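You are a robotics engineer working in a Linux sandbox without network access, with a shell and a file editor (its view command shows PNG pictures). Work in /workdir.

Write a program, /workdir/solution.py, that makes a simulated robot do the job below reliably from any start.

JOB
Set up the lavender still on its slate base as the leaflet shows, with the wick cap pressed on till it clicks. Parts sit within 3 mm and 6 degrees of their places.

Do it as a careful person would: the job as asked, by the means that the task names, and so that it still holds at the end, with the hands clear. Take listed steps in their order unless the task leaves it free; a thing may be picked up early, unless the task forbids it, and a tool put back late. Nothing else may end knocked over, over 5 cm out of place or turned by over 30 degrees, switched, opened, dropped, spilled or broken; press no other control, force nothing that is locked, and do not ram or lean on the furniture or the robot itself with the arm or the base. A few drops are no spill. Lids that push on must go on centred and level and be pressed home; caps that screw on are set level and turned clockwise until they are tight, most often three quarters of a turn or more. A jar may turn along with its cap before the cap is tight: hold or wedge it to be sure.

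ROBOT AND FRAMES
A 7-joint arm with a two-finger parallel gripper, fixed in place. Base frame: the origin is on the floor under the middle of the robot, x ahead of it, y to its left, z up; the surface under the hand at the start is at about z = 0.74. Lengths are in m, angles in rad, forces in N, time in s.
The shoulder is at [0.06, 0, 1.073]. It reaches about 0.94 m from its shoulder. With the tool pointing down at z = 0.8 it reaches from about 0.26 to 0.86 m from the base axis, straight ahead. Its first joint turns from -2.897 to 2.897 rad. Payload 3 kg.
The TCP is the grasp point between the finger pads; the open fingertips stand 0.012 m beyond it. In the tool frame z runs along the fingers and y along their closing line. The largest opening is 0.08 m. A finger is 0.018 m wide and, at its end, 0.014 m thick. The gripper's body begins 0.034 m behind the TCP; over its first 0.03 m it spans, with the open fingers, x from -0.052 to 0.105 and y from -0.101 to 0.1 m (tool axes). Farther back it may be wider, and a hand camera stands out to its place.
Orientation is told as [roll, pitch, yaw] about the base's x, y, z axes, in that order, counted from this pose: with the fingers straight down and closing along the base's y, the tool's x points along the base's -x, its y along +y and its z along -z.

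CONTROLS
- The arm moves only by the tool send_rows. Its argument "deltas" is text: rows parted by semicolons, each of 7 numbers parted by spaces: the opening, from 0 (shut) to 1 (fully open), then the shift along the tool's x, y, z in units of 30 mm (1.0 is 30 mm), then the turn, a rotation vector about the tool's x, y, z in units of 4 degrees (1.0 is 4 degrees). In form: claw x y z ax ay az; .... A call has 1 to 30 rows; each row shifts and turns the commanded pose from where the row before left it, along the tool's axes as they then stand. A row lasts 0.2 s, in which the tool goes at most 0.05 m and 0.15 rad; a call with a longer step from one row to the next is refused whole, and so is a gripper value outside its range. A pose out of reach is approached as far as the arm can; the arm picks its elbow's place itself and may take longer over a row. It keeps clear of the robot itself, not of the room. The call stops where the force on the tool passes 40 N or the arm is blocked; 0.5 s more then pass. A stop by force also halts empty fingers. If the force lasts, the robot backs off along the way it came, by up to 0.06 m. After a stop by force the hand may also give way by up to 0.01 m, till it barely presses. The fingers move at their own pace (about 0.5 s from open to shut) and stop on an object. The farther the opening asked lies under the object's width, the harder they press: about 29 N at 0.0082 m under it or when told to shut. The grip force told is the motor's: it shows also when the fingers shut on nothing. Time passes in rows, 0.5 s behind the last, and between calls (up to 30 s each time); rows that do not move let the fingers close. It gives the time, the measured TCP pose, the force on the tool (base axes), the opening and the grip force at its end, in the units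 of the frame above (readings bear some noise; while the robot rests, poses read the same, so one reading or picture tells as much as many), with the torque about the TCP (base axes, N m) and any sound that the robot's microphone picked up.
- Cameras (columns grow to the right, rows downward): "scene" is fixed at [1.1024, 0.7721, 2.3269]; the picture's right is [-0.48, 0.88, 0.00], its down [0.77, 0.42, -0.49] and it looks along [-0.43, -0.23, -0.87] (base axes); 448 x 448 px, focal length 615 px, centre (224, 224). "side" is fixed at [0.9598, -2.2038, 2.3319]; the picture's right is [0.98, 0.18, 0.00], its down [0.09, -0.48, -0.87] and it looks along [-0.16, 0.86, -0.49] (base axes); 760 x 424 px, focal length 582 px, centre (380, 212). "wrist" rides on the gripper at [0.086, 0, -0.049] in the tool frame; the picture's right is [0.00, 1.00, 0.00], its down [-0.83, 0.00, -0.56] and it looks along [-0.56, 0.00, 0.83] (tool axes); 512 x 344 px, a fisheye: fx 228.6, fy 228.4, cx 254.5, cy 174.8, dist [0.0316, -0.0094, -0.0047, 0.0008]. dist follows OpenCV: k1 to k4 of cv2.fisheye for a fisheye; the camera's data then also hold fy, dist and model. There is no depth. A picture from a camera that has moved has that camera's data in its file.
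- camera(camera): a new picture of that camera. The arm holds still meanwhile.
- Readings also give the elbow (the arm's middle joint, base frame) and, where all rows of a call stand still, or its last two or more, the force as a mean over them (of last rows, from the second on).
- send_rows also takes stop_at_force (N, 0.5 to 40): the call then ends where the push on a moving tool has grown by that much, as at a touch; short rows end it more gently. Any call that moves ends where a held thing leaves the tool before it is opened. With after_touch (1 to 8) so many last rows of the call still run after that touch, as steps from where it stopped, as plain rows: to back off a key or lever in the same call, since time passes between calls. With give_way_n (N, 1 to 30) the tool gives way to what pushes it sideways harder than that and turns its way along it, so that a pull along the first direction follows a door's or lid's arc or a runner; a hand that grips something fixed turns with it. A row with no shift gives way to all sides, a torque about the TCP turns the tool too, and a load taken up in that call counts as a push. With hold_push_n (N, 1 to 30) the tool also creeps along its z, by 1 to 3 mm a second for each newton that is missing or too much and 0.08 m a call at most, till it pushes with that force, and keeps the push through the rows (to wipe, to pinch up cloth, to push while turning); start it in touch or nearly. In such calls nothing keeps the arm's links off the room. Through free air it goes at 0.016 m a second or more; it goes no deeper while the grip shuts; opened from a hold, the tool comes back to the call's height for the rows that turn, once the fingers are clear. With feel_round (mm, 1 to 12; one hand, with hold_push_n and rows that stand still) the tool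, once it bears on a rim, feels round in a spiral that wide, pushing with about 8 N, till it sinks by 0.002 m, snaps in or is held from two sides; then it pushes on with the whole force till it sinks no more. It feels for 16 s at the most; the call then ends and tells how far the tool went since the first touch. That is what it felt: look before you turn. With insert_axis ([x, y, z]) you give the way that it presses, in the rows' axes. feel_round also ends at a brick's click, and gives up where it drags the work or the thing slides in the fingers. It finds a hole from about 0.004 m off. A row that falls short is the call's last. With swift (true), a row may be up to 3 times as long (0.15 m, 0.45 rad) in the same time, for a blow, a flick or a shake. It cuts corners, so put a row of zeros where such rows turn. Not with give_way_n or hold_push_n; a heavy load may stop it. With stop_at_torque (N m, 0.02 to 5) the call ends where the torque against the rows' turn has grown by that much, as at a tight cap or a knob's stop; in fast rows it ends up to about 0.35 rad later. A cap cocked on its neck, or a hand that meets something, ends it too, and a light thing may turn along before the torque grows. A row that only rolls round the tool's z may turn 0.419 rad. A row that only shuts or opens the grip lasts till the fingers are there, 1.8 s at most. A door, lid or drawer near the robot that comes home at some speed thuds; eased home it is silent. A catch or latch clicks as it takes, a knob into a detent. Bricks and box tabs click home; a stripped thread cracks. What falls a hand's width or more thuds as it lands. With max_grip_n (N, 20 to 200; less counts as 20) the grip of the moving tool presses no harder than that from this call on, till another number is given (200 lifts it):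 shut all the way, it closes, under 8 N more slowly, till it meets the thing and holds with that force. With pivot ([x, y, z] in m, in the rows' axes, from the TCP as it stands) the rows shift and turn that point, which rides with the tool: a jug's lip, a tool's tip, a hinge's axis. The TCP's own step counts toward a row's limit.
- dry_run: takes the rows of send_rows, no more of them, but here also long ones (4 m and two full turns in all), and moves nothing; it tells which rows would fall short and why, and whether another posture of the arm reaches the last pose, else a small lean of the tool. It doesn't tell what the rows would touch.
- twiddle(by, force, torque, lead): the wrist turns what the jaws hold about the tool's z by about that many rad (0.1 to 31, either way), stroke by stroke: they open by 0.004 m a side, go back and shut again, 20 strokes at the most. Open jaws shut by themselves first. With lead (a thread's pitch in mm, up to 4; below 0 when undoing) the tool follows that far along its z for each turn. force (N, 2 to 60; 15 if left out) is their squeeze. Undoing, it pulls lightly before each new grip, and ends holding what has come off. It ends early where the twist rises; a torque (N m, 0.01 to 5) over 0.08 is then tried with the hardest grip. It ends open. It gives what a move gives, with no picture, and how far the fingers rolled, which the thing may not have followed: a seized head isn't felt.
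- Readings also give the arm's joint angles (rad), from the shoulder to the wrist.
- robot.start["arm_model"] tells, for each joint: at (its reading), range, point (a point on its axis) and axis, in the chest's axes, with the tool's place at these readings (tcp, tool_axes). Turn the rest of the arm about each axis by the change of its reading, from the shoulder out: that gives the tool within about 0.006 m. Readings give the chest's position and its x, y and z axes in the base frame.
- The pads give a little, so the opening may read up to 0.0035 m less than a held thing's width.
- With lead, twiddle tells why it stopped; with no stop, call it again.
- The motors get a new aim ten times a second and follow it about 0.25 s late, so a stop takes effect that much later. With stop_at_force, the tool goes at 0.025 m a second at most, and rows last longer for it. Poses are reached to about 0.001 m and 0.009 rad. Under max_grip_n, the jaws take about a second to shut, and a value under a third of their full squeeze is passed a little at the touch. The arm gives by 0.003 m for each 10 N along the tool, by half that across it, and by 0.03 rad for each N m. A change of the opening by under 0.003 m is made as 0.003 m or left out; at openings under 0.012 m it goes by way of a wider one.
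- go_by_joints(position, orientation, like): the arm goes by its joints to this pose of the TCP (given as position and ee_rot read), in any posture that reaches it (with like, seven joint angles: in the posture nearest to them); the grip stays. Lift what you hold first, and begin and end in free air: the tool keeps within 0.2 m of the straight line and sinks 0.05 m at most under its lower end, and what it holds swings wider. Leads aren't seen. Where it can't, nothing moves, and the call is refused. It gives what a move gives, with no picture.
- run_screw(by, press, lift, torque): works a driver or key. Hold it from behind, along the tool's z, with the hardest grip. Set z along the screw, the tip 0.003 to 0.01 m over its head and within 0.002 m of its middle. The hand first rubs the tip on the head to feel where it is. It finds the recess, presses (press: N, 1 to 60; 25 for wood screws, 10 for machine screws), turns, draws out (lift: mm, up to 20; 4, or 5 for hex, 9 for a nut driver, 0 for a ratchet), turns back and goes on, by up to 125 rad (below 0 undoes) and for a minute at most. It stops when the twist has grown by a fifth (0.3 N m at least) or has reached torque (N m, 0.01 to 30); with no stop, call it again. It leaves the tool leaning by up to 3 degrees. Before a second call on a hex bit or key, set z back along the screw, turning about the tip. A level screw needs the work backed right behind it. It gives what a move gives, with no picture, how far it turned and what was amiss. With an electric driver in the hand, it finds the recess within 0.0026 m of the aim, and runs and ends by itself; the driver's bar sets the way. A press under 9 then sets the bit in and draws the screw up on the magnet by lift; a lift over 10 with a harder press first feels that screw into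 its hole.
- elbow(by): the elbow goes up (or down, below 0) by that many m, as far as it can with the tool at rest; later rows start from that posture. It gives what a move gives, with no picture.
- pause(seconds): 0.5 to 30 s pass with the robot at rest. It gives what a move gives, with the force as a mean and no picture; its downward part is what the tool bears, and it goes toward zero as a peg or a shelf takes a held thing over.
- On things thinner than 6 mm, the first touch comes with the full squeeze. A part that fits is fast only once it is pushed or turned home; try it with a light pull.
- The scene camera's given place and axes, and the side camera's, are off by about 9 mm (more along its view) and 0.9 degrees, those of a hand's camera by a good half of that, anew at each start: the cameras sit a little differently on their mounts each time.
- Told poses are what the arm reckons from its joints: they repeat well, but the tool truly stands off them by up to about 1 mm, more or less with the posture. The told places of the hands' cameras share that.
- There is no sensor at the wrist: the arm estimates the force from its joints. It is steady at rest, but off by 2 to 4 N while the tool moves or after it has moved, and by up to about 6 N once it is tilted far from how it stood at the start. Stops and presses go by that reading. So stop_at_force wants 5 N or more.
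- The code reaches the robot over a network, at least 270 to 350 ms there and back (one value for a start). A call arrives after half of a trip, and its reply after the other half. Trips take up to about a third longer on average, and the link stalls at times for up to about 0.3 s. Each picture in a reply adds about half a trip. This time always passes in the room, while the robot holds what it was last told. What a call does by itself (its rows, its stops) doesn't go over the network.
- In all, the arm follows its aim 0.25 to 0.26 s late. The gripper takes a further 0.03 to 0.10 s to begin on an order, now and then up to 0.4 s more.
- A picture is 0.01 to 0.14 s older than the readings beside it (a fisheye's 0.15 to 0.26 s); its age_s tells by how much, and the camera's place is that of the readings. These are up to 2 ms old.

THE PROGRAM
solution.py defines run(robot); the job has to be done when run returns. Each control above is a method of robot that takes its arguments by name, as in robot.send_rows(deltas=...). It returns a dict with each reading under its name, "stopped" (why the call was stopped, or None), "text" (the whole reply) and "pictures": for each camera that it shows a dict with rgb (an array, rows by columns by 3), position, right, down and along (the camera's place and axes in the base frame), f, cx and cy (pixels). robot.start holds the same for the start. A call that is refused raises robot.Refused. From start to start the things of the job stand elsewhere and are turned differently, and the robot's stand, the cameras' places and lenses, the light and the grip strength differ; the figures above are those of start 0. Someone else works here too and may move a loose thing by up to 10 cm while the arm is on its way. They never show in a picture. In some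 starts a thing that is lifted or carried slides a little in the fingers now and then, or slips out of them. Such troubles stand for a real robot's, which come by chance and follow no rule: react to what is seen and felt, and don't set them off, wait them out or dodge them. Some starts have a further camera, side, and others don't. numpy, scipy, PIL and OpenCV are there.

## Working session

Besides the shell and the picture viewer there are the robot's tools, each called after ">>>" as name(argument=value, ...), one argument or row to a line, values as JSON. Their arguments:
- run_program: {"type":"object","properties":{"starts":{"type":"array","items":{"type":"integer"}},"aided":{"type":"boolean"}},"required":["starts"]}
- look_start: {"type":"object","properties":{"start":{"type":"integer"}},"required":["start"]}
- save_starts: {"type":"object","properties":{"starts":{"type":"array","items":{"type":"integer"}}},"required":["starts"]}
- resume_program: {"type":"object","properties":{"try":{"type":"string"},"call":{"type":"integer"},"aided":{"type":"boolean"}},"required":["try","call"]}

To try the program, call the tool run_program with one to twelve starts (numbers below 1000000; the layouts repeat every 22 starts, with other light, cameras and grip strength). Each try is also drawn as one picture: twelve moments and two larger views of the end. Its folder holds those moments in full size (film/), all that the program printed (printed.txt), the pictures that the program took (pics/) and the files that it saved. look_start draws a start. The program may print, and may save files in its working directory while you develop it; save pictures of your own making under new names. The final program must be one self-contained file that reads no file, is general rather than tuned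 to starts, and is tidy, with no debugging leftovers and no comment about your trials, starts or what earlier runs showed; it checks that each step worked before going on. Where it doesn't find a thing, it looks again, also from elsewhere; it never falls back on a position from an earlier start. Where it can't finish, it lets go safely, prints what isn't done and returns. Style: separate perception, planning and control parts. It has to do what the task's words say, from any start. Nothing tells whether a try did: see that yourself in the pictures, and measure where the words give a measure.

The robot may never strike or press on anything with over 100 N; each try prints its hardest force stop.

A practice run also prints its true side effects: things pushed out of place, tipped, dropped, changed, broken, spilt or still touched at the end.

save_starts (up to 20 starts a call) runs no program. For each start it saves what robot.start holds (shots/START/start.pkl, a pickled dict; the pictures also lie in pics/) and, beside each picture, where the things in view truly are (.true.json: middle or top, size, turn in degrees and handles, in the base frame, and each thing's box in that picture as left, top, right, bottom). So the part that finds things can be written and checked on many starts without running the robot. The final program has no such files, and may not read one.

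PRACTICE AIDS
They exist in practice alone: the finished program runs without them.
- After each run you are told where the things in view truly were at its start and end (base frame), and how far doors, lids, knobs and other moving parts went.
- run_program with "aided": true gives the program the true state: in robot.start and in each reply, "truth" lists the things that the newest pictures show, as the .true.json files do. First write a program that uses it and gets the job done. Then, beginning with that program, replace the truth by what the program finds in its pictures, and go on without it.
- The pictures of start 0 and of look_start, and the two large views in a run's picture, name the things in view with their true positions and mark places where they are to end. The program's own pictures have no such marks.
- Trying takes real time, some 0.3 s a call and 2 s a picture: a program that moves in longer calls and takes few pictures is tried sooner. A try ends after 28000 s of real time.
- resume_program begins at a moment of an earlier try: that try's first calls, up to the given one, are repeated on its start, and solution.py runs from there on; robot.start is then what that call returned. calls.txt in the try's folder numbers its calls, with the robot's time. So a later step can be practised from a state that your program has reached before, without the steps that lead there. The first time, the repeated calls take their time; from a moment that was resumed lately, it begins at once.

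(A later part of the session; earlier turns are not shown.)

View /workdir/view/scenes0.png

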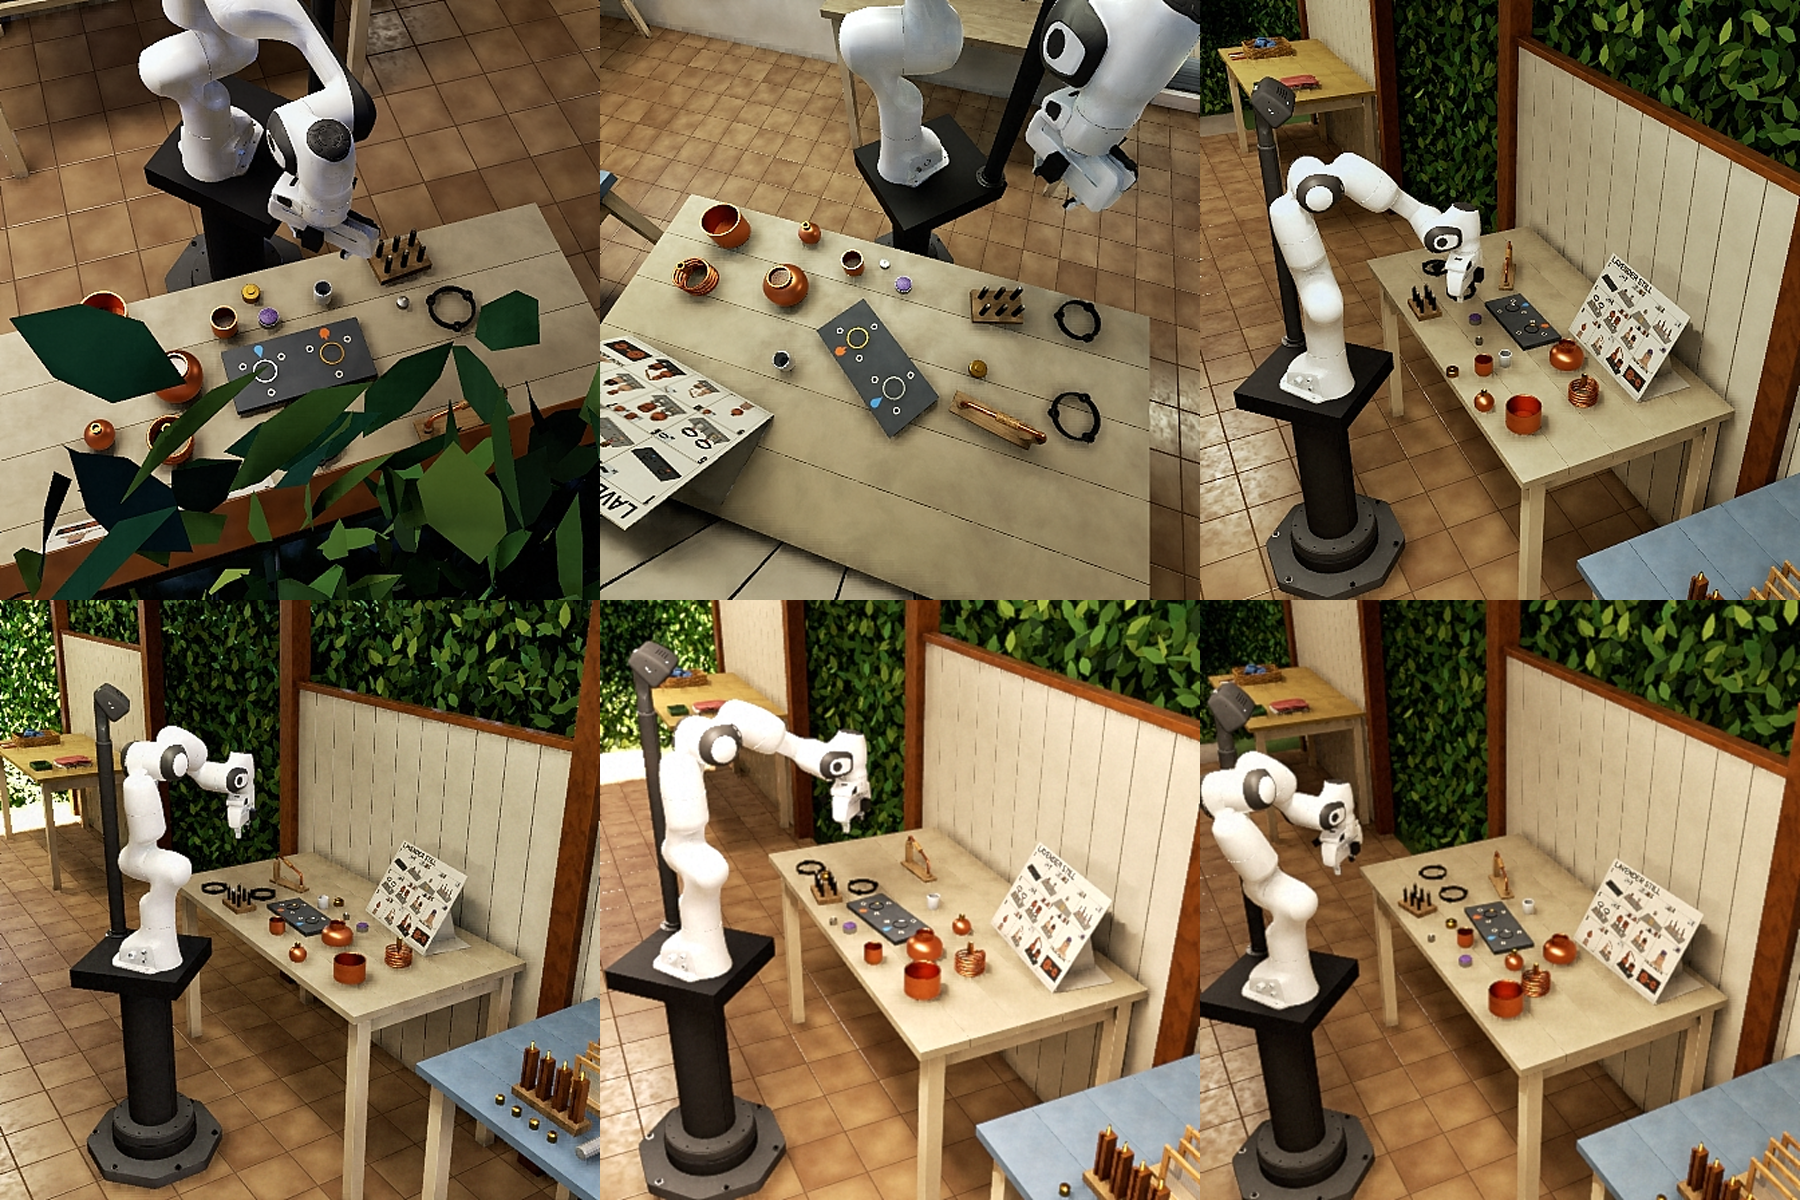

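View /workdir/view/scenes6.png

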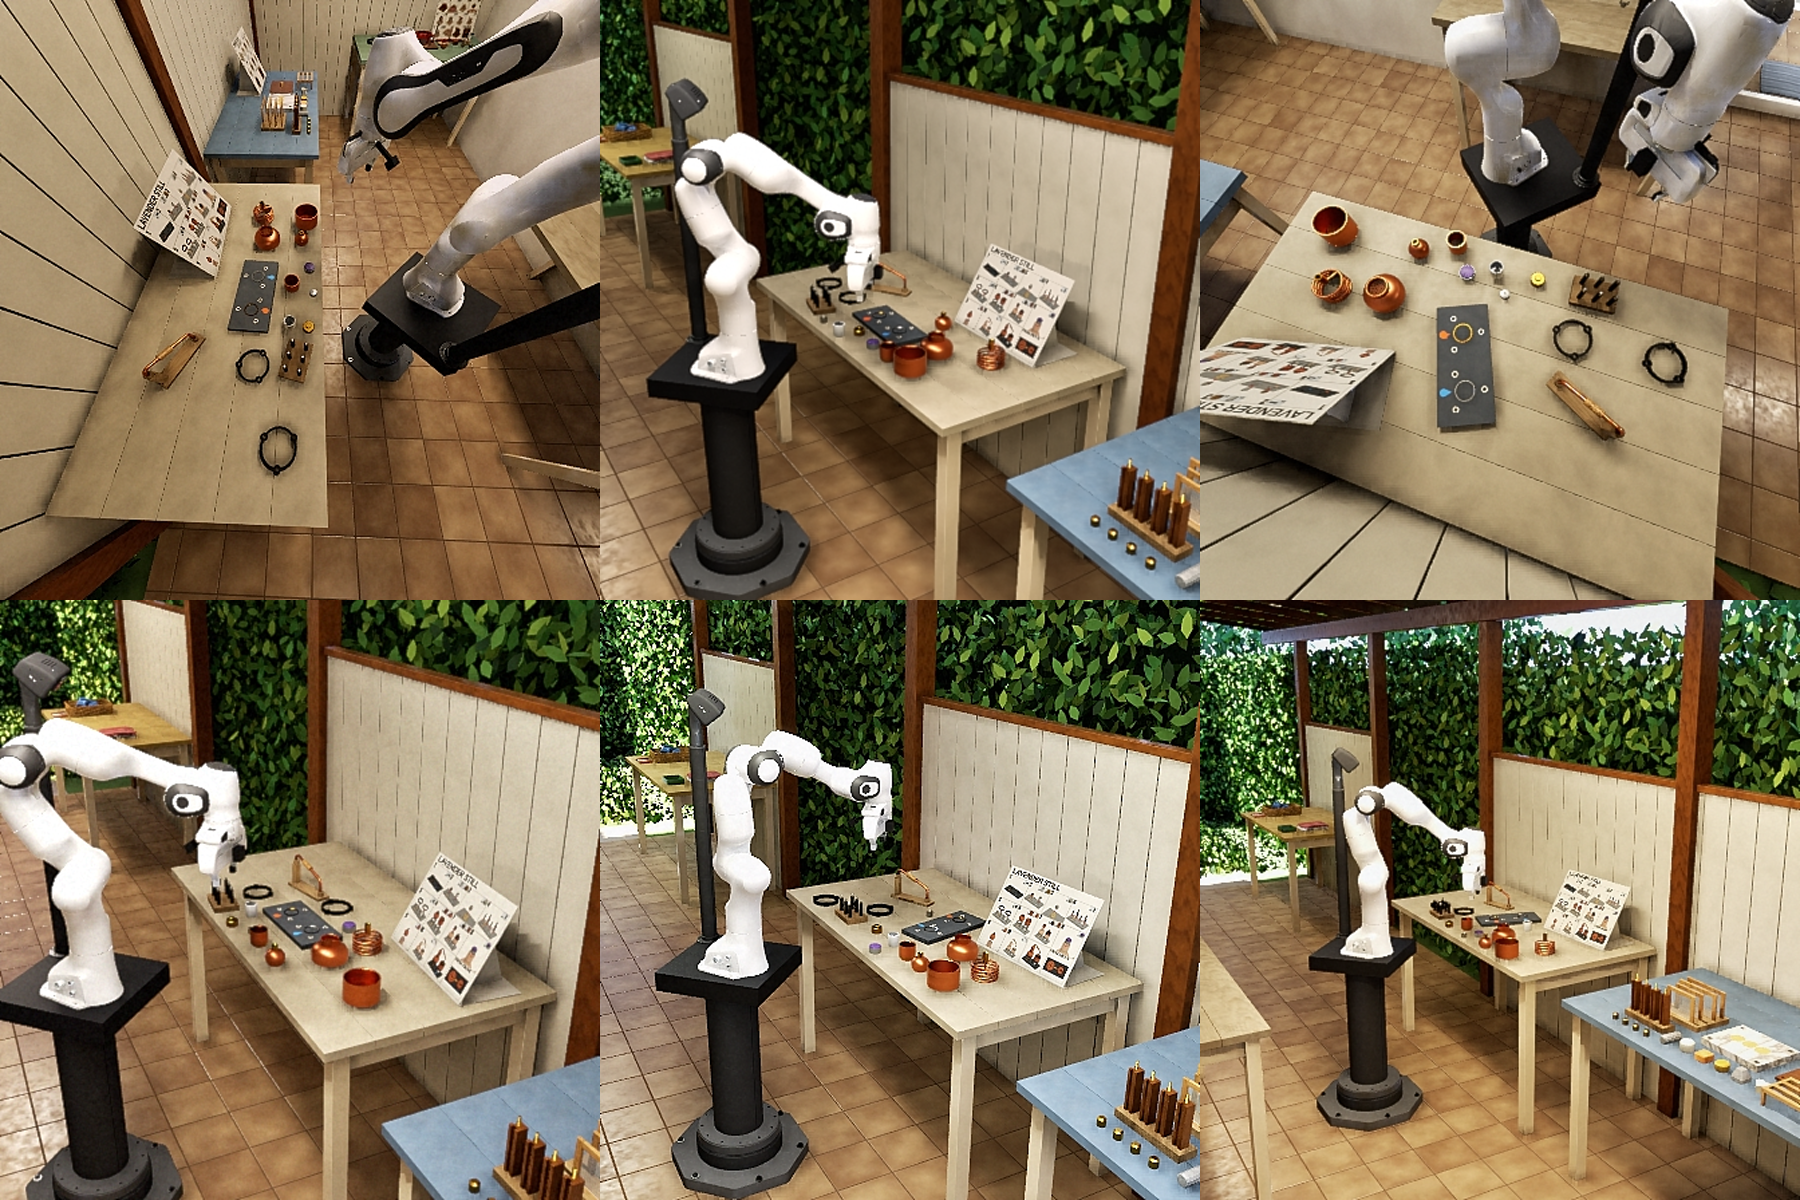

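View /workdir/view/scenes12.png

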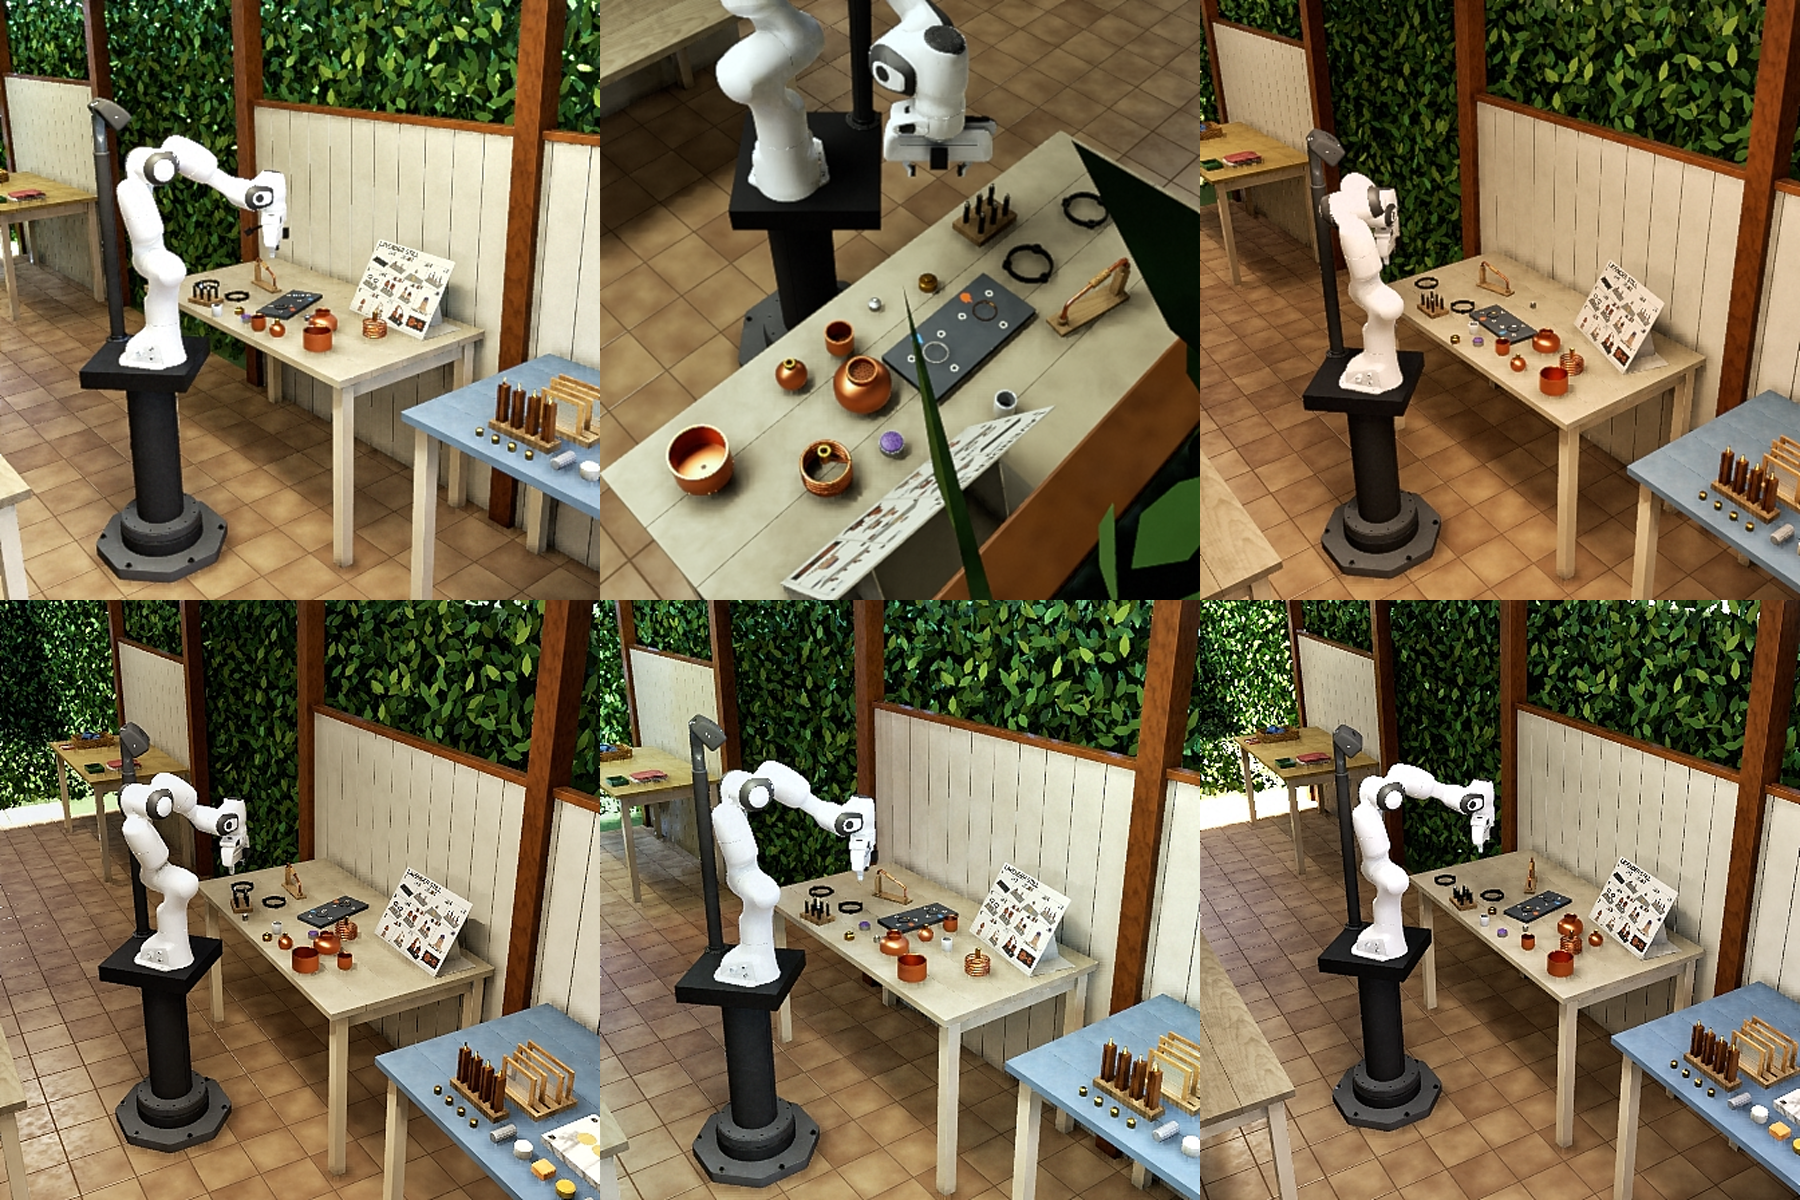

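```bash
cd /workdir; python3 -c "
import pickle,cv2,numpy as np
d=pickle.load(open('shots/0/start.pkl','rb'))
im=d['pictures']['side']['rgb']
cv2.imwrite('view/a.png',cv2.resize(im[150:310,270:530],None,fx=6,fy=6,interpolation=cv2.INTER_CUBIC)[...,::-1])
im=d['pictures']['wrist']['rgb']
cv2.imwrite('view/b.png',cv2.resize(im,None,fx=3,fy=3,interpolation=cv2.INTER_CUBIC)[...,::-1])
"
```

```text
(no output)
```

View /workdir/view/a.png

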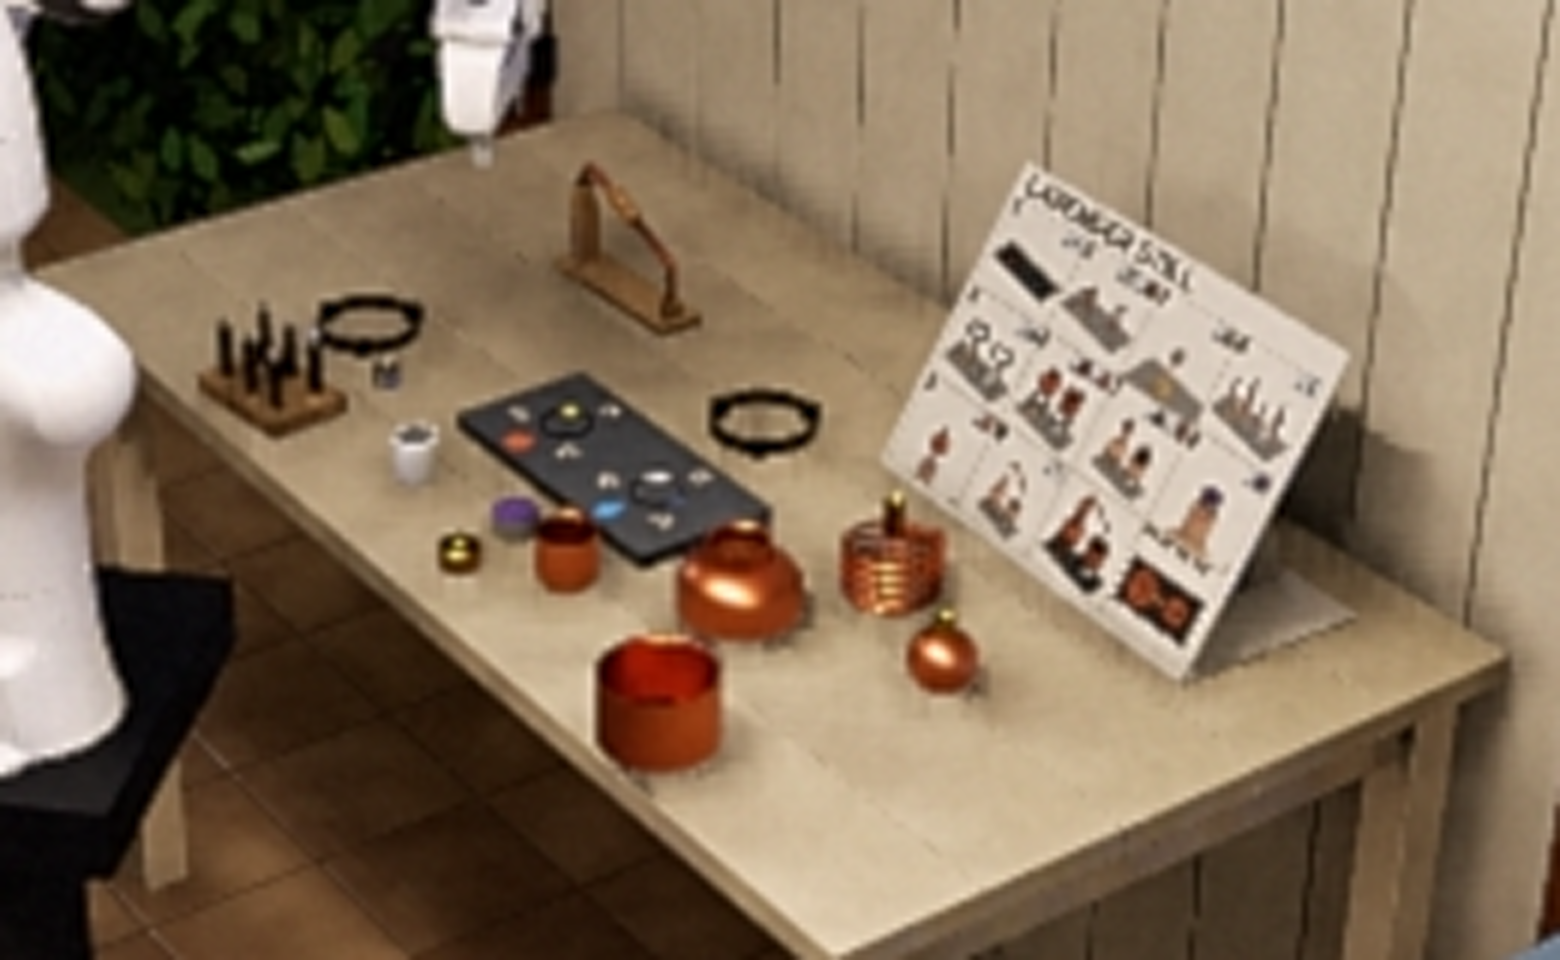

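View /workdir/view/b.png

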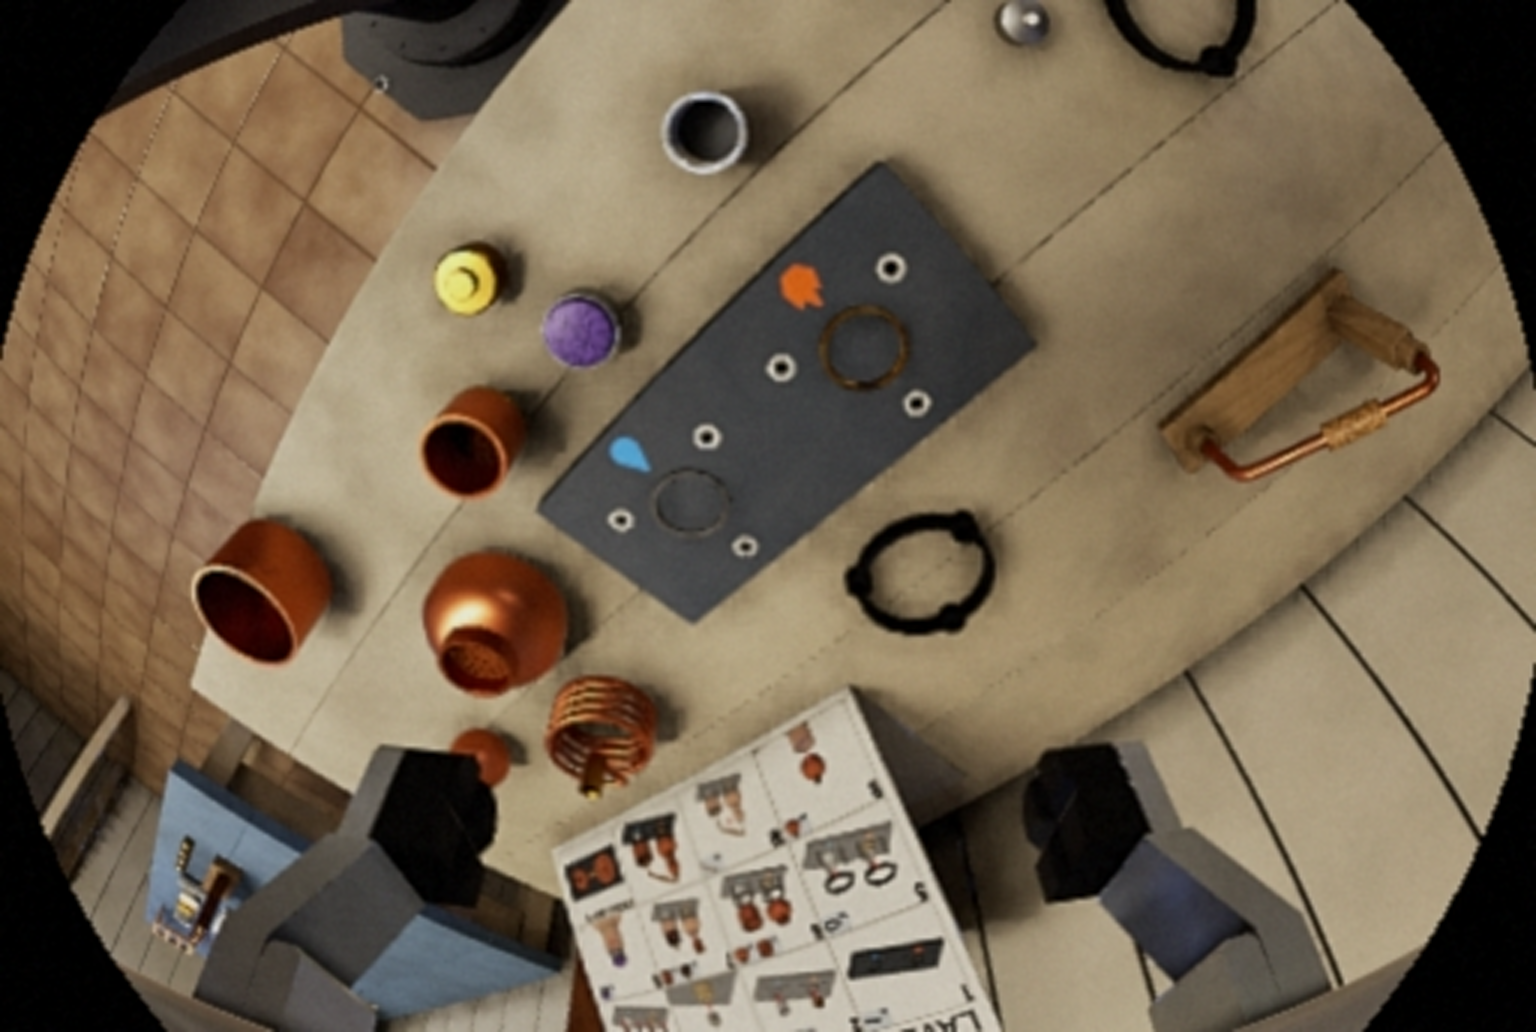

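```bash
mkdir -p /workdir/dev && cd /workdir && cat > dev/geo.py <<'EOF'
import numpy as np, cv2
from scipy.spatial.transform import Rotation as Rot
R0=np.diag([-1.,1.,-1.])
def rays(c,px):
    px=np.atleast_2d(np.array(px,float))
    x=(px[:,0]-c['cx'])/c['f']; y=(px[:,1]-c['cy'])/c.get('fy',c['f'])
    if c.get('model')=='fisheye':
        td=np.hypot(x,y); t=td.copy(); k=c['dist']
        for _ in range(10):
            t=td/(1+k[0]*t**2+k[1]*t**4+k[2]*t**6+k[3]*t**8)
        s=np.sin(t)/np.maximum(td,1e-9)
        v=np.stack([x*s,y*s,np.cos(t)],1)
    else:
        v=np.stack([x,y,np.ones_like(x)],1); v/=np.linalg.norm(v,axis=1)[:,None]
    M=np.array([c['right'],c['down'],c['along']],float)
    return v@M
def proj(c,P):
    P=np.asarray(P,float)
    M=np.array([c['right'],c['down'],c['along']],float)
    v=(P-np.array(c['position']))@M.T
    if c.get('model')=='fisheye':
        r=np.hypot(v[...,0],v[...,1]); t=np.arctan2(r,v[...,2]); k=c['dist']
        s=t*(1+k[0]*t**2+k[1]*t**4+k[2]*t**6+k[3]*t**8)/np.maximum(r,1e-12)
    else: s=1/v[...,2]
    return np.stack([c['cx']+c['f']*v[...,0]*s,c['cy']+c.get('fy',c['f'])*v[...,1]*s],-1)
def onz(c,px,z):
    d=rays(c,px); o=np.array(c['position'])
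    return o+d*((z-o[2])/d[:,2])[:,None]
def tri(obs):
    A=np.zeros((3,3));b=np.zeros(3)
    for c,px in obs:
        d=rays(c,px)[0];P=np.eye(3)-np.outer(d,d);A+=P;b+=P@np.array(c['position'])
    return np.linalg.solve(A,b)
EOF
python3 -c "
import sys;sys.path.insert(0,'dev')
from geo import *
import pickle
np.set_printoptions(precision=3,suppress=True)
d=pickle.load(open('shots/0/start.pkl','rb'));P=d['pictures']
w=P['wrist'];s=P['side']
f=lambda x,y:(270+x/6,150+y/6)
print(onz(w,[(850/3,688/3),(553/3,850/3)],0.74))
print(onz(s,[f(882,460),f(1182,682)],0.74))
print('table',onz(s,[f(835,955),f(1505,655),f(615,112),f(20,285)],0.74))
# top corners: assume rectangle
a,b=onz(s,[f(882,460),f(1182,682)],0.74)
u=(b-a)/np.linalg.norm(b-a)
for base,px in ((a,f(1030,163)),(b,f(1348,355))):
    r=rays(s,px)[0];o=np.array(s['position']);t=((base-o)@u)/(r@u);print(o+t*r)
print(np.array([w['right'],w['down'],w['along']])@R0, (np.array(w['position'])-d['position'])@R0)
for i in range(8):
    d=pickle.load(open(f'shots/{i}/start.pkl','rb'));w=d['pictures']['wrist']
    print((np.array([w['right'],w['down'],w['along']])@R0).ravel().round(4).tolist(), ((np.array(w['position'])-d['position'])@R0).round(4).tolist(),w['f'],w['fy'],w['cx'],w['cy'],w['dist'])
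"
```

```text
[[0.698 0.511 0.74 ]
 [1.002 0.187 0.74 ]]
[[0.657 0.486 0.74 ]
 [0.942 0.18  0.74 ]]
table [[ 0.715 -0.217  0.74 ]
 [ 1.199  0.268  0.74 ]
 [ 0.277  1.169  0.74 ]
 [-0.217  0.666  0.74 ]]
[0.767 0.588 0.996]
[1.048 0.279 0.999]
[[ 0.     1.     0.002]
 [-0.826  0.001 -0.563]
 [-0.563 -0.001  0.826]] [ 0.085  0.002 -0.049]
[0.0002, 1.0, 0.0016, -0.8263, 0.0011, -0.5632, -0.5632, -0.0012, 0.8263] [0.0852, 0.0019, -0.0493] 228.6 228.4 254.5 174.8 [ 0.032 -0.009 -0.005  0.001]
[0.0015, 1.0, -0.002, -0.828, 0.0001, -0.5608, -0.5608, 0.0025, 0.828] [0.0859, 0.002, -0.0492] 228.6 228.4 254.5 174.8 [ 0.032 -0.009 -0.005  0.001]
[0.0015, 1.0, -0.0015, -0.8258, 0.0004, -0.5639, -0.5639, 0.0021, 0.8258] [0.0873, 0.0006, -0.0492] 228.6 228.4 254.5 174.8 [ 0.032 -0.009 -0.005  0.001]
[-0.0008, 1.0, -0.0006, -0.8269, -0.001, -0.5622, -0.5622, 0.0, 0.8269] [0.0839, -0.0013, -0.0495] 228.6 228.4 254.5 174.8 [ 0.032 -0.009 -0.005  0.001]
[-0.0017, 1.0, 0.0007, -0.8266, -0.001, -0.5629, -0.5629, -0.0015, 0.8266] [0.0868, 0.0021, -0.0494] 228.6 228.4 254.5 174.8 [ 0.032 -0.009 -0.005  0.001]
[-0.0008, 1.0, -0.0002, -0.8265, -0.0007, -0.563, -0.563, -0.0003, 0.8265] [0.0873, 0.0021, -0.0495] 228.6 228.4 254.5 174.8 [ 0.032 -0.009 -0.005  0.001]
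[0.0009, 1.0, -0.0004, -0.8262, 0.0005, -0.5634, -0.5634, 0.0009, 0.8262] [0.0881, 0.0004, -0.0495] 228.6 228.4 254.5 174.8 [ 0.032 -0.009 -0.005  0.001]
[-0.004, 1.0, 0.0012, -0.827, -0.0027, -0.5622, -0.5622, -0.0033, 0.827] [0.0842, 0.0004, -0.0495] 228.6 228.4 254.5 174.8 [ 0.032 -0.009 -0.005  0.001]
```

```bash
cd /workdir && cat > dev/mot.py <<'EOF'
import pickle, time, os
def pose_of(r):
    return np.array(r['position'],float), Rot.from_euler('xyz',r['ee_rot']).as_matrix()@R0
def Ryaw(y): return Rot.from_euler('z',y).as_matrix()@R0
class Arm:
    def __init__(s,robot):
        s.r=robot; s.last=robot.start; s.grip=min(1.0,robot.start['gripper_width']/0.08); s.n=0; s.shots=[]
    def pose(s): return pose_of(s.last)
    def rows(s,p,R,step=0.04,astep=0.12,grip=None):
        p0,Ra=s.pose(); rv=Rot.from_matrix(Ra.T@R).as_rotvec()
        n=max(1,int(np.ceil(max(np.linalg.norm(p-p0)/step,np.linalg.norm(rv)/astep))))
        g=s.grip if grip is None else grip
        out=[]
        for i in range(n):
            Ri=Ra@Rot.from_rotvec(rv*i/n).as_matrix()
            out.append([g,*(Ri.T@(p-p0)/n/0.03),*(np.degrees(rv/n)/4)])
        return out
    def send(s,rows,**k):
        s.last=s.r.send_rows(deltas='; '.join(' '.join(f'{v:.5f}' for v in r) for r in rows),**k)
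        s.grip=rows[-1][0]
        return s.last
    def go(s,p,R=None,step=0.04,astep=0.12,grip=None,**k):
        p=np.array(p,float)
        if R is None: R=s.pose()[1]
        rows=s.rows(p,R,step,astep,grip)
        for i in range(0,len(rows),30):
            r=s.send(rows[i:i+30],**k)
            if r['stopped']: print('STOP',r['stopped']); break
        q,Q=s.pose()
        print('go',p.round(4),'err',((q-p)*1000).round(1),np.degrees(Rot.from_matrix(Q@R.T).as_rotvec()).round(2),'F',r['contact_force'],'w',r['gripper_width'],r['gripper_force'],'j',r['joint angles'],'t',r['clock'])
        return r
    def shot(s,tag=''):
        r=s.r.camera(camera='wrist'); c=dict(r['pictures']['wrist']); c['tag']=tag
        c['tcp'],c['R']=s.pose(); c['truth']=r.get('truth'); c['width']=s.last['gripper_width']
        s.shots.append(c); return c
    def save(s):
        pickle.dump(s.shots,open('shots.pkl','wb'))
CP=np.array([0.086,0,-0.049]); CR=np.array([[0,1,0],[-0.8265,0,-0.563],[-0.563,0,0.8265]])
def tool_for_cam(campos,along,down):
    along=np.array(along,float);along/=np.linalg.norm(along);down=np.array(down,float);down-=along*(down@along);down/=np.linalg.norm(down)
    M=np.array([np.cross(down,along),down,along])
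    R=Rot.from_matrix(M.T@CR).as_matrix()
    return np.array(campos)-R@CP,R
EOF
cat > dev/e1.py <<'EOF'
def run(robot):
    a=Arm(robot)
    print(os.getcwd(), os.listdir('.'))
    a.go([0.4,0.35,1.08],Ryaw(0.73))
    print(a.last['text'], list(a.last.keys()), list(a.last['pictures'].keys()))
    r=robot.camera(camera='wrist'); print(r['text'], list(r.keys()))
    BL=np.array([0.68,0.50,0.74]);u=np.array([0.28,-0.31,0]);v=np.array([0.1,0.095,0.26])
    n=np.cross(u,v);n/=np.linalg.norm(n)
    print(n)
    p,R=tool_for_cam(BL+0.5*u+0.6*v+0.30*n,-n,v)
    a.go(p,R);a.shot('all')
    for j,fv in enumerate([0.85,0.6,0.4]):
        for fu in ([0.15,0.38,0.62,0.85] if j%2==0 else [0.85,0.62,0.38,0.15]):
            p,R=tool_for_cam(BL+fu*u+fv*v+0.16*n,-n,v)
            a.go(p,R,stop_at_force=None) if False else a.go(p,R)
            a.shot(f'{fu},{fv}')
    a.go(a.pose()[0]+[-0.1,-0.1,0.15])
    a.save()
EOF
cat dev/geo.py dev/mot.py dev/e1.py > solution.py
```

```text
(no output)
```

>>> run_program(
  starts=[0],
  aided=true,
)

```text
start 0: the program ran to its end; ended at 39 s after 29 calls; force stops 0; side effects: none; picture: runs/003_start0/film.png
truly, at the start (base frame, m): slate base middle [0.445, 0.445, 0.751], turned -45.0 degrees; iron leg middle [0.066, 0.529, 0.785], turned -40.0 degrees; iron leg middle [0.097, 0.503, 0.785], turned -40.0 degrees; iron leg middle [0.128, 0.478, 0.785], turned -40.0 degrees; iron leg middle [0.094, 0.563, 0.785], turned -40.0 degrees; iron leg middle [0.125, 0.537, 0.785], turned -40.0 degrees; iron leg middle [0.156, 0.512, 0.785], turned -40.0 degrees; trivet ring middle [0.57, 0.557, 0.747], turned -56.0 degrees; trivet ring middle [0.167, 0.676, 0.747], turned -53.0 degrees; spirit burner middle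 [0.347, 0.274, 0.755], turned -140.0 degrees; small beaker middle [0.275, 0.413, 0.761], turned -58.0 degrees; copper boiler middle [0.595, 0.241, 0.777], turned -44.0 degrees; copper column middle [0.443, 0.265, 0.766], turned -130.0 degrees; lavender cartridge middle [0.382, 0.338, 0.753], turned -99.0 degrees; onion head middle [0.773, 0.174, 0.77], turned -69.0 degrees; cooling bucket middle [0.562, 0.043, 0.775], turned 105.0 degrees
truly, at the end (base frame, m): slate base middle [0.445, 0.445, 0.751], turned -45.0 degrees; iron leg middle [0.066, 0.529, 0.785], turned -40.0 degrees; iron leg middle [0.097, 0.503, 0.785], turned -40.0 degrees; iron leg middle [0.128, 0.478, 0.785], turned -40.0 degrees; iron leg middle [0.094, 0.563, 0.785], turned -40.0 degrees; iron leg middle [0.125, 0.537, 0.785], turned -40.0 degrees; iron leg middle [0.156, 0.512, 0.785], turned -40.0 degrees; trivet ring middle [0.57, 0.557, 0.747], turned -56.0 degrees; trivet ring middle [0.167, 0.676, 0.747], turned -53.0 degrees; spirit burner middle [0.347, 0.274, 0.755], turned -140.0 degrees; small beaker middle [0.275, 0.413, 0.761], turned -58.0 degrees; copper boiler middle [0.595, 0.241, 0.777], turned -44.0 degrees; copper column middle [0.443, 0.265, 0.766], turned -130.0 degrees; lavender cartridge middle [0.382, 0.338, 0.753], turned -99.0 degrees; onion head middle [0.773, 0.174, 0.77], turned -69.0 degrees; cooling bucket middle [0.562, 0.043, 0.775], turned 105.0 degrees
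rce', 'wrist_torque', 'gripper_width', 'gripper_force', 'joint angles', 'elbow', "joints allow a turn about the tool's z of", 'chest position', 'chest axes', 'truth', 'pictures'] []
taken ['stopped', 'text', 'taken', 'truth', 'pictures']
[-0.65561051 -0.59216433  0.46852563]
go [0.7564 0.291  1.0333] err [0.3 0.5 0.5] [ 0.06  0.3  -0.08] F [-1.0, -1.3, -0.9] w 0.08 0.1 j [0.565, 0.485, -0.215, 1.648, 0.449, 0.6, -0.66] t 5.8
go [0.7752 0.5062 1.0327] err [-0.5  0.2  0.9] [-0.01 -0.16  0.13] F [1.0, -2.9, -0.6] w 0.08 0.1 j [0.709, 0.995, -0.213, 0.801, 0.283, 0.88, -0.237] t 9.2
go [0.8396 0.4349 1.0327] err [-20.1  19.7  -0.2] [-0.01 -0.16  0.13] F [-0.5, -2.0, 0.6] w 0.08 0.0 j [0.569, 1.169, -0.162, 0.476, 0.272, 1.028, -0.288] t 11.6
go [0.9068 0.3605 1.0327] err [-82.7  86.2  -1.7] [-0.01 -0.16  0.13] F [0.2, -1.7, 1.0] w 0.08 0.1 j [0.564, 1.148, -0.164, 0.518, 0.279, 1.007, -0.307] t 14.1
go [0.9712 0.2892 1.0327] err [-145.3  154.    -1.5] [ 0.07 -0.24  0.13] F [-1.3, -2.0, 1.0] w 0.08 0.1 j [0.559, 1.143, -0.162, 0.531, 0.283, 1.002, -0.314] t 15.7
go [0.9462 0.2654 0.9677] err [-102.3  147.5   53.1] [-0.01 -0.16  0.13] F [-0.1, -2.7, 0.7] w 0.08 0.0 j [0.501, 1.183, -0.127, 0.48, 0.271, 1.016, -0.353] t 18.5
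go [0.8818 0.3367 0.9677] err [-0.4  0.2 -0.4] [ 0.07 -0.24  0.13] F [0.0, -2.2, -0.7] w 0.08 0.0 j [0.372, 1.215, -0.028, 0.548, 0.236, 0.929, -0.475] t 20.7
go [0.8146 0.4111 0.9677] err [ 0.4 -0.9  0.1] [-0.21  0.21 -0.44] F [0.7, -4.2, 0.1] w 0.08 0.1 j [0.518, 0.937, -0.052, 1.052, 0.222, 0.691, -0.377] t 22.8
go [0.7502 0.4824 0.9677] err [ 0.5 -1.1  0.2] [0.06 0.3  0.32] F [-0.8, -1.0, 0.6] w 0.08 0.1 j [0.651, 0.848, -0.068, 1.215, 0.185, 0.607, -0.257] t 25.7
go [0.7302 0.4634 0.9157] err [ 0.   2.  -0.5] [ 0.22 -0.1  -0.16] F [0.4, -2.5, 1.2] w 0.08 0.1 j [0.648, 0.824, -0.051, 1.407, 0.201, 0.433, -0.278] t 28.5
go [0.7946 0.3921 0.9157] err [-1.2  0.8  0.8] [-0.16 -0.14  0.08] F [-1.5, -2.7, -2.2] w 0.08 0.1 j [0.485, 0.883, 0.002, 1.286, 0.22, 0.51, -0.426] t 30.6
go [0.8618 0.3177 0.9157] err [ 0.6 -1.4 -0.4] [-0.16 -0.14 -0.03] F [-0.6, -3.2, -0.7] w 0.08 0.0 j [0.337, 1.033, 0.035, 1.009, 0.229, 0.654, -0.546] t 32.7
go [0.9262 0.2464 0.9157] err [-21.7  22.5  -0.7] [0.25 0.09 0.21] F [-0.6, -2.7, -0.2] w 0.08 0.0 j [0.26, 1.344, 0.056, 0.44, 0.199, 0.929, -0.569] t 35.0
go [0.8045 0.1689 1.065 ] err [-0.3  0.8  1. ] [-0.07 -0.07 -0.17] F [-0.1, -2.3, 0.3] w 0.08 0.1 j [0.112, 0.482, 0.096, 1.552, 0.305, 0.709, -0.747] t 38.3
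```

```bash
cd /workdir && ls -R runs/003_start0 | head -70; head -60 runs/003_start0/printed.txt | cut -c1-400; cat runs/003_start0/calls.txt | head -8 | cut -c1-300
```

```text
runs/003_start0:
calls.txt
film
film.png
pics
printed.txt
shots.pkl
solution.py

runs/003_start0/film:
00_0s.png
01_6s.png
02_6s.png
03_12s.png
04_18s.png
05_18s.png
06_26s.png
07_26s.png
08_31s.png
09_38s.png
10_38s.png
11_39s.png

runs/003_start0/pics:
000_scene.json
000_scene.png
000_side.json
000_side.png
000_wrist.json
000_wrist.png
002_wrist.json
002_wrist.png
005_wrist.json
005_wrist.png
007_wrist.json
007_wrist.png
010_wrist.json
010_wrist.png
012_wrist.json
012_wrist.png
014_wrist.json
014_wrist.png
017_wrist.json
017_wrist.png
019_wrist.json
019_wrist.png
021_wrist.json
021_wrist.png
024_wrist.json
024_wrist.png
026_wrist.json
026_wrist.png
028_wrist.json
028_wrist.png
031_wrist.json
031_wrist.png
033_wrist.json
033_wrist.png
/workdir/runs/003_start0 ['.link', 'solution.py', 'printed.txt', 'pics']
go [0.4  0.35 1.08] err [-0.3  0.1 -0.3] [-0.09 -0.08 -0.06] F [-0.5, -0.6, 1.3] w 0.08 0.1 j [0.92, -0.185, -0.113, 2.255, -0.024, 1.072, 0.091] t 2.3
clock: 2.3
position: [0.3997, 0.3501, 1.0797]
ee_rot: [-0.002, 0.0, 0.729]
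contact_force: [-0.5, -0.6, 1.3]
wrist_torque: [-0.08, 0.12, 0.06]
gripper_width: 0.08
gripper_force: 0.1
joint angles: [0.92, -0.185, -0.113, 2.255, -0.024, 1.072, 0.091]
elbow: [0.0809, 0.012, 1.3991]
joints allow a turn about the tool's z of: [1.92, -3.84]
chest position: [-0.0001, 0.0, 1.0729]
chest axes: [[1.0, 0.0, 0.0001], [0.0, 1.0, 0.0], [-0.0001, 0.0, 1.0]] ['stopped', 'text', 'clock', 'position', 'ee_rot', 'contact_force', 'wrist_torque', 'gripper_width', 'gripper_force', 'joint angles', 'elbow', "joints allow a turn about the tool's z of", 'chest position', 'chest axes', 'truth', 'pictures'] []
taken ['stopped', 'text', 'taken', 'truth', 'pictures']
[-0.65561051 -0.59216433  0.46852563]
go [0.7564 0.291  1.0333] err [0.3 0.5 0.5] [ 0.06  0.3  -0.08] F [-1.0, -1.3, -0.9] w 0.08 0.1 j [0.565, 0.485, -0.215, 1.648, 0.449, 0.6, -0.66] t 5.8
go [0.7752 0.5062 1.0327] err [-0.5  0.2  0.9] [-0.01 -0.16  0.13] F [1.0, -2.9, -0.6] w 0.08 0.1 j [0.709, 0.995, -0.213, 0.801, 0.283, 0.88, -0.237] t 9.2
go [0.8396 0.4349 1.0327] err [-20.1  19.7  -0.2] [-0.01 -0.16  0.13] F [-0.5, -2.0, 0.6] w 0.08 0.0 j [0.569, 1.169, -0.162, 0.476, 0.272, 1.028, -0.288] t 11.6
go [0.9068 0.3605 1.0327] err [-82.7  86.2  -1.7] [-0.01 -0.16  0.13] F [0.2, -1.7, 1.0] w 0.08 0.1 j [0.564, 1.148, -0.164, 0.518, 0.279, 1.007, -0.307] t 14.1
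go [0.9712 0.2892 1.0327] err [-145.3  154.    -1.5] [ 0.07 -0.24  0.13] F [-1.3, -2.0, 1.0] w 0.08 0.1 j [0.559, 1.143, -0.162, 0.531, 0.283, 1.002, -0.314] t 15.7
go [0.9462 0.2654 0.9677] err [-102.3  147.5   53.1] [-0.01 -0.16  0.13] F [-0.1, -2.7, 0.7] w 0.08 0.0 j [0.501, 1.183, -0.127, 0.48, 0.271, 1.016, -0.353] t 18.5
go [0.8818 0.3367 0.9677] err [-0.4  0.2 -0.4] [ 0.07 -0.24  0.13] F [0.0, -2.2, -0.7] w 0.08 0.0 j [0.372, 1.215, -0.028, 0.548, 0.236, 0.929, -0.475] t 20.7
go [0.8146 0.4111 0.9677] err [ 0.4 -0.9  0.1] [-0.21  0.21 -0.44] F [0.7, -4.2, 0.1] w 0.08 0.1 j [0.518, 0.937, -0.052, 1.052, 0.222, 0.691, -0.377] t 22.8
go [0.7502 0.4824 0.9677] err [ 0.5 -1.1  0.2] [0.06 0.3  0.32] F [-0.8, -1.0, 0.6] w 0.08 0.1 j [0.651, 0.848, -0.068, 1.215, 0.185, 0.607, -0.257] t 25.7
go [0.7302 0.4634 0.9157] err [ 0.   2.  -0.5] [ 0.22 -0.1  -0.16] F [0.4, -2.5, 1.2] w 0.08 0.1 j [0.648, 0.824, -0.051, 1.407, 0.201, 0.433, -0.278] t 28.5
go [0.7946 0.3921 0.9157] err [-1.2  0.8  0.8] [-0.16 -0.14  0.08] F [-1.5, -2.7, -2.2] w 0.08 0.1 j [0.485, 0.883, 0.002, 1.286, 0.22, 0.51, -0.426] t 30.6
go [0.8618 0.3177 0.9157] err [ 0.6 -1.4 -0.4] [-0.16 -0.14 -0.03] F [-0.6, -3.2, -0.7] w 0.08 0.0 j [0.337, 1.033, 0.035, 1.009, 0.229, 0.654, -0.546] t 32.7
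go [0.9262 0.2464 0.9157] err [-21.7  22.5  -0.7] [0.25 0.09 0.21] F [-0.6, -2.7, -0.2] w 0.08 0.0 j [0.26, 1.344, 0.056, 0.44, 0.199, 0.929, -0.569] t 35.0
go [0.8045 0.1689 1.065 ] err [-0.3  0.8  1. ] [-0.07 -0.07 -0.17] F [-0.1, -2.3, 0.3] w 0.08 0.1 j [0.112, 0.482, 0.096, 1.552, 0.305, 0.709, -0.747] t 38.3
1 2.3 s send_rows
2 2.7 s camera
3 5.8 s send_rows
4 6.2 s camera
5 9.2 s send_rows
6 9.6 s camera
7 11.6 s send_rows
8 12.0 s camera
```

```bash
cd /workdir && cat > dev/leaf.py <<'EOF'
import sys;sys.path.insert(0,'dev')
from geo import *
import pickle
S=pickle.load(open('runs/003_start0/shots.pkl','rb'))
BL=np.array([0.68,0.50,0.74]);u=np.array([0.28,-0.31,0]);v=np.array([0.1,0.095,0.26])
def rect(c,u0,u1,v0,v1,W):
    H=int(W*(v1-v0)*0.294/((u1-u0)*0.418))
    U,V=np.meshgrid(np.linspace(u0,u1,W),np.linspace(v1,v0,H))
    P=BL+U[...,None]*u+V[...,None]*v
    m=proj(c,P).astype(np.float32)
    return cv2.remap(c['rgb'],m[...,0],m[...,1],cv2.INTER_CUBIC)[...,::-1]
cv2.imwrite('view/leaf_all.png',rect(S[0],-0.1,1.1,-0.1,1.1,1500))
for i,c in enumerate(S[1:]):
    fu,fv=map(float,c['tag'].split(','))
    cv2.imwrite(f'view/leaf{i}.png',rect(c,fu-0.35,fu+0.35,fv-0.45,fv+0.2,1500))
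    print(i,c['tag'])
EOF
python3 dev/leaf.py
```

```text
0 0.15,0.85
1 0.38,0.85
2 0.62,0.85
3 0.85,0.85
4 0.85,0.6
5 0.62,0.6
6 0.38,0.6
7 0.15,0.6
8 0.15,0.4
9 0.38,0.4
10 0.62,0.4
11 0.85,0.4
```

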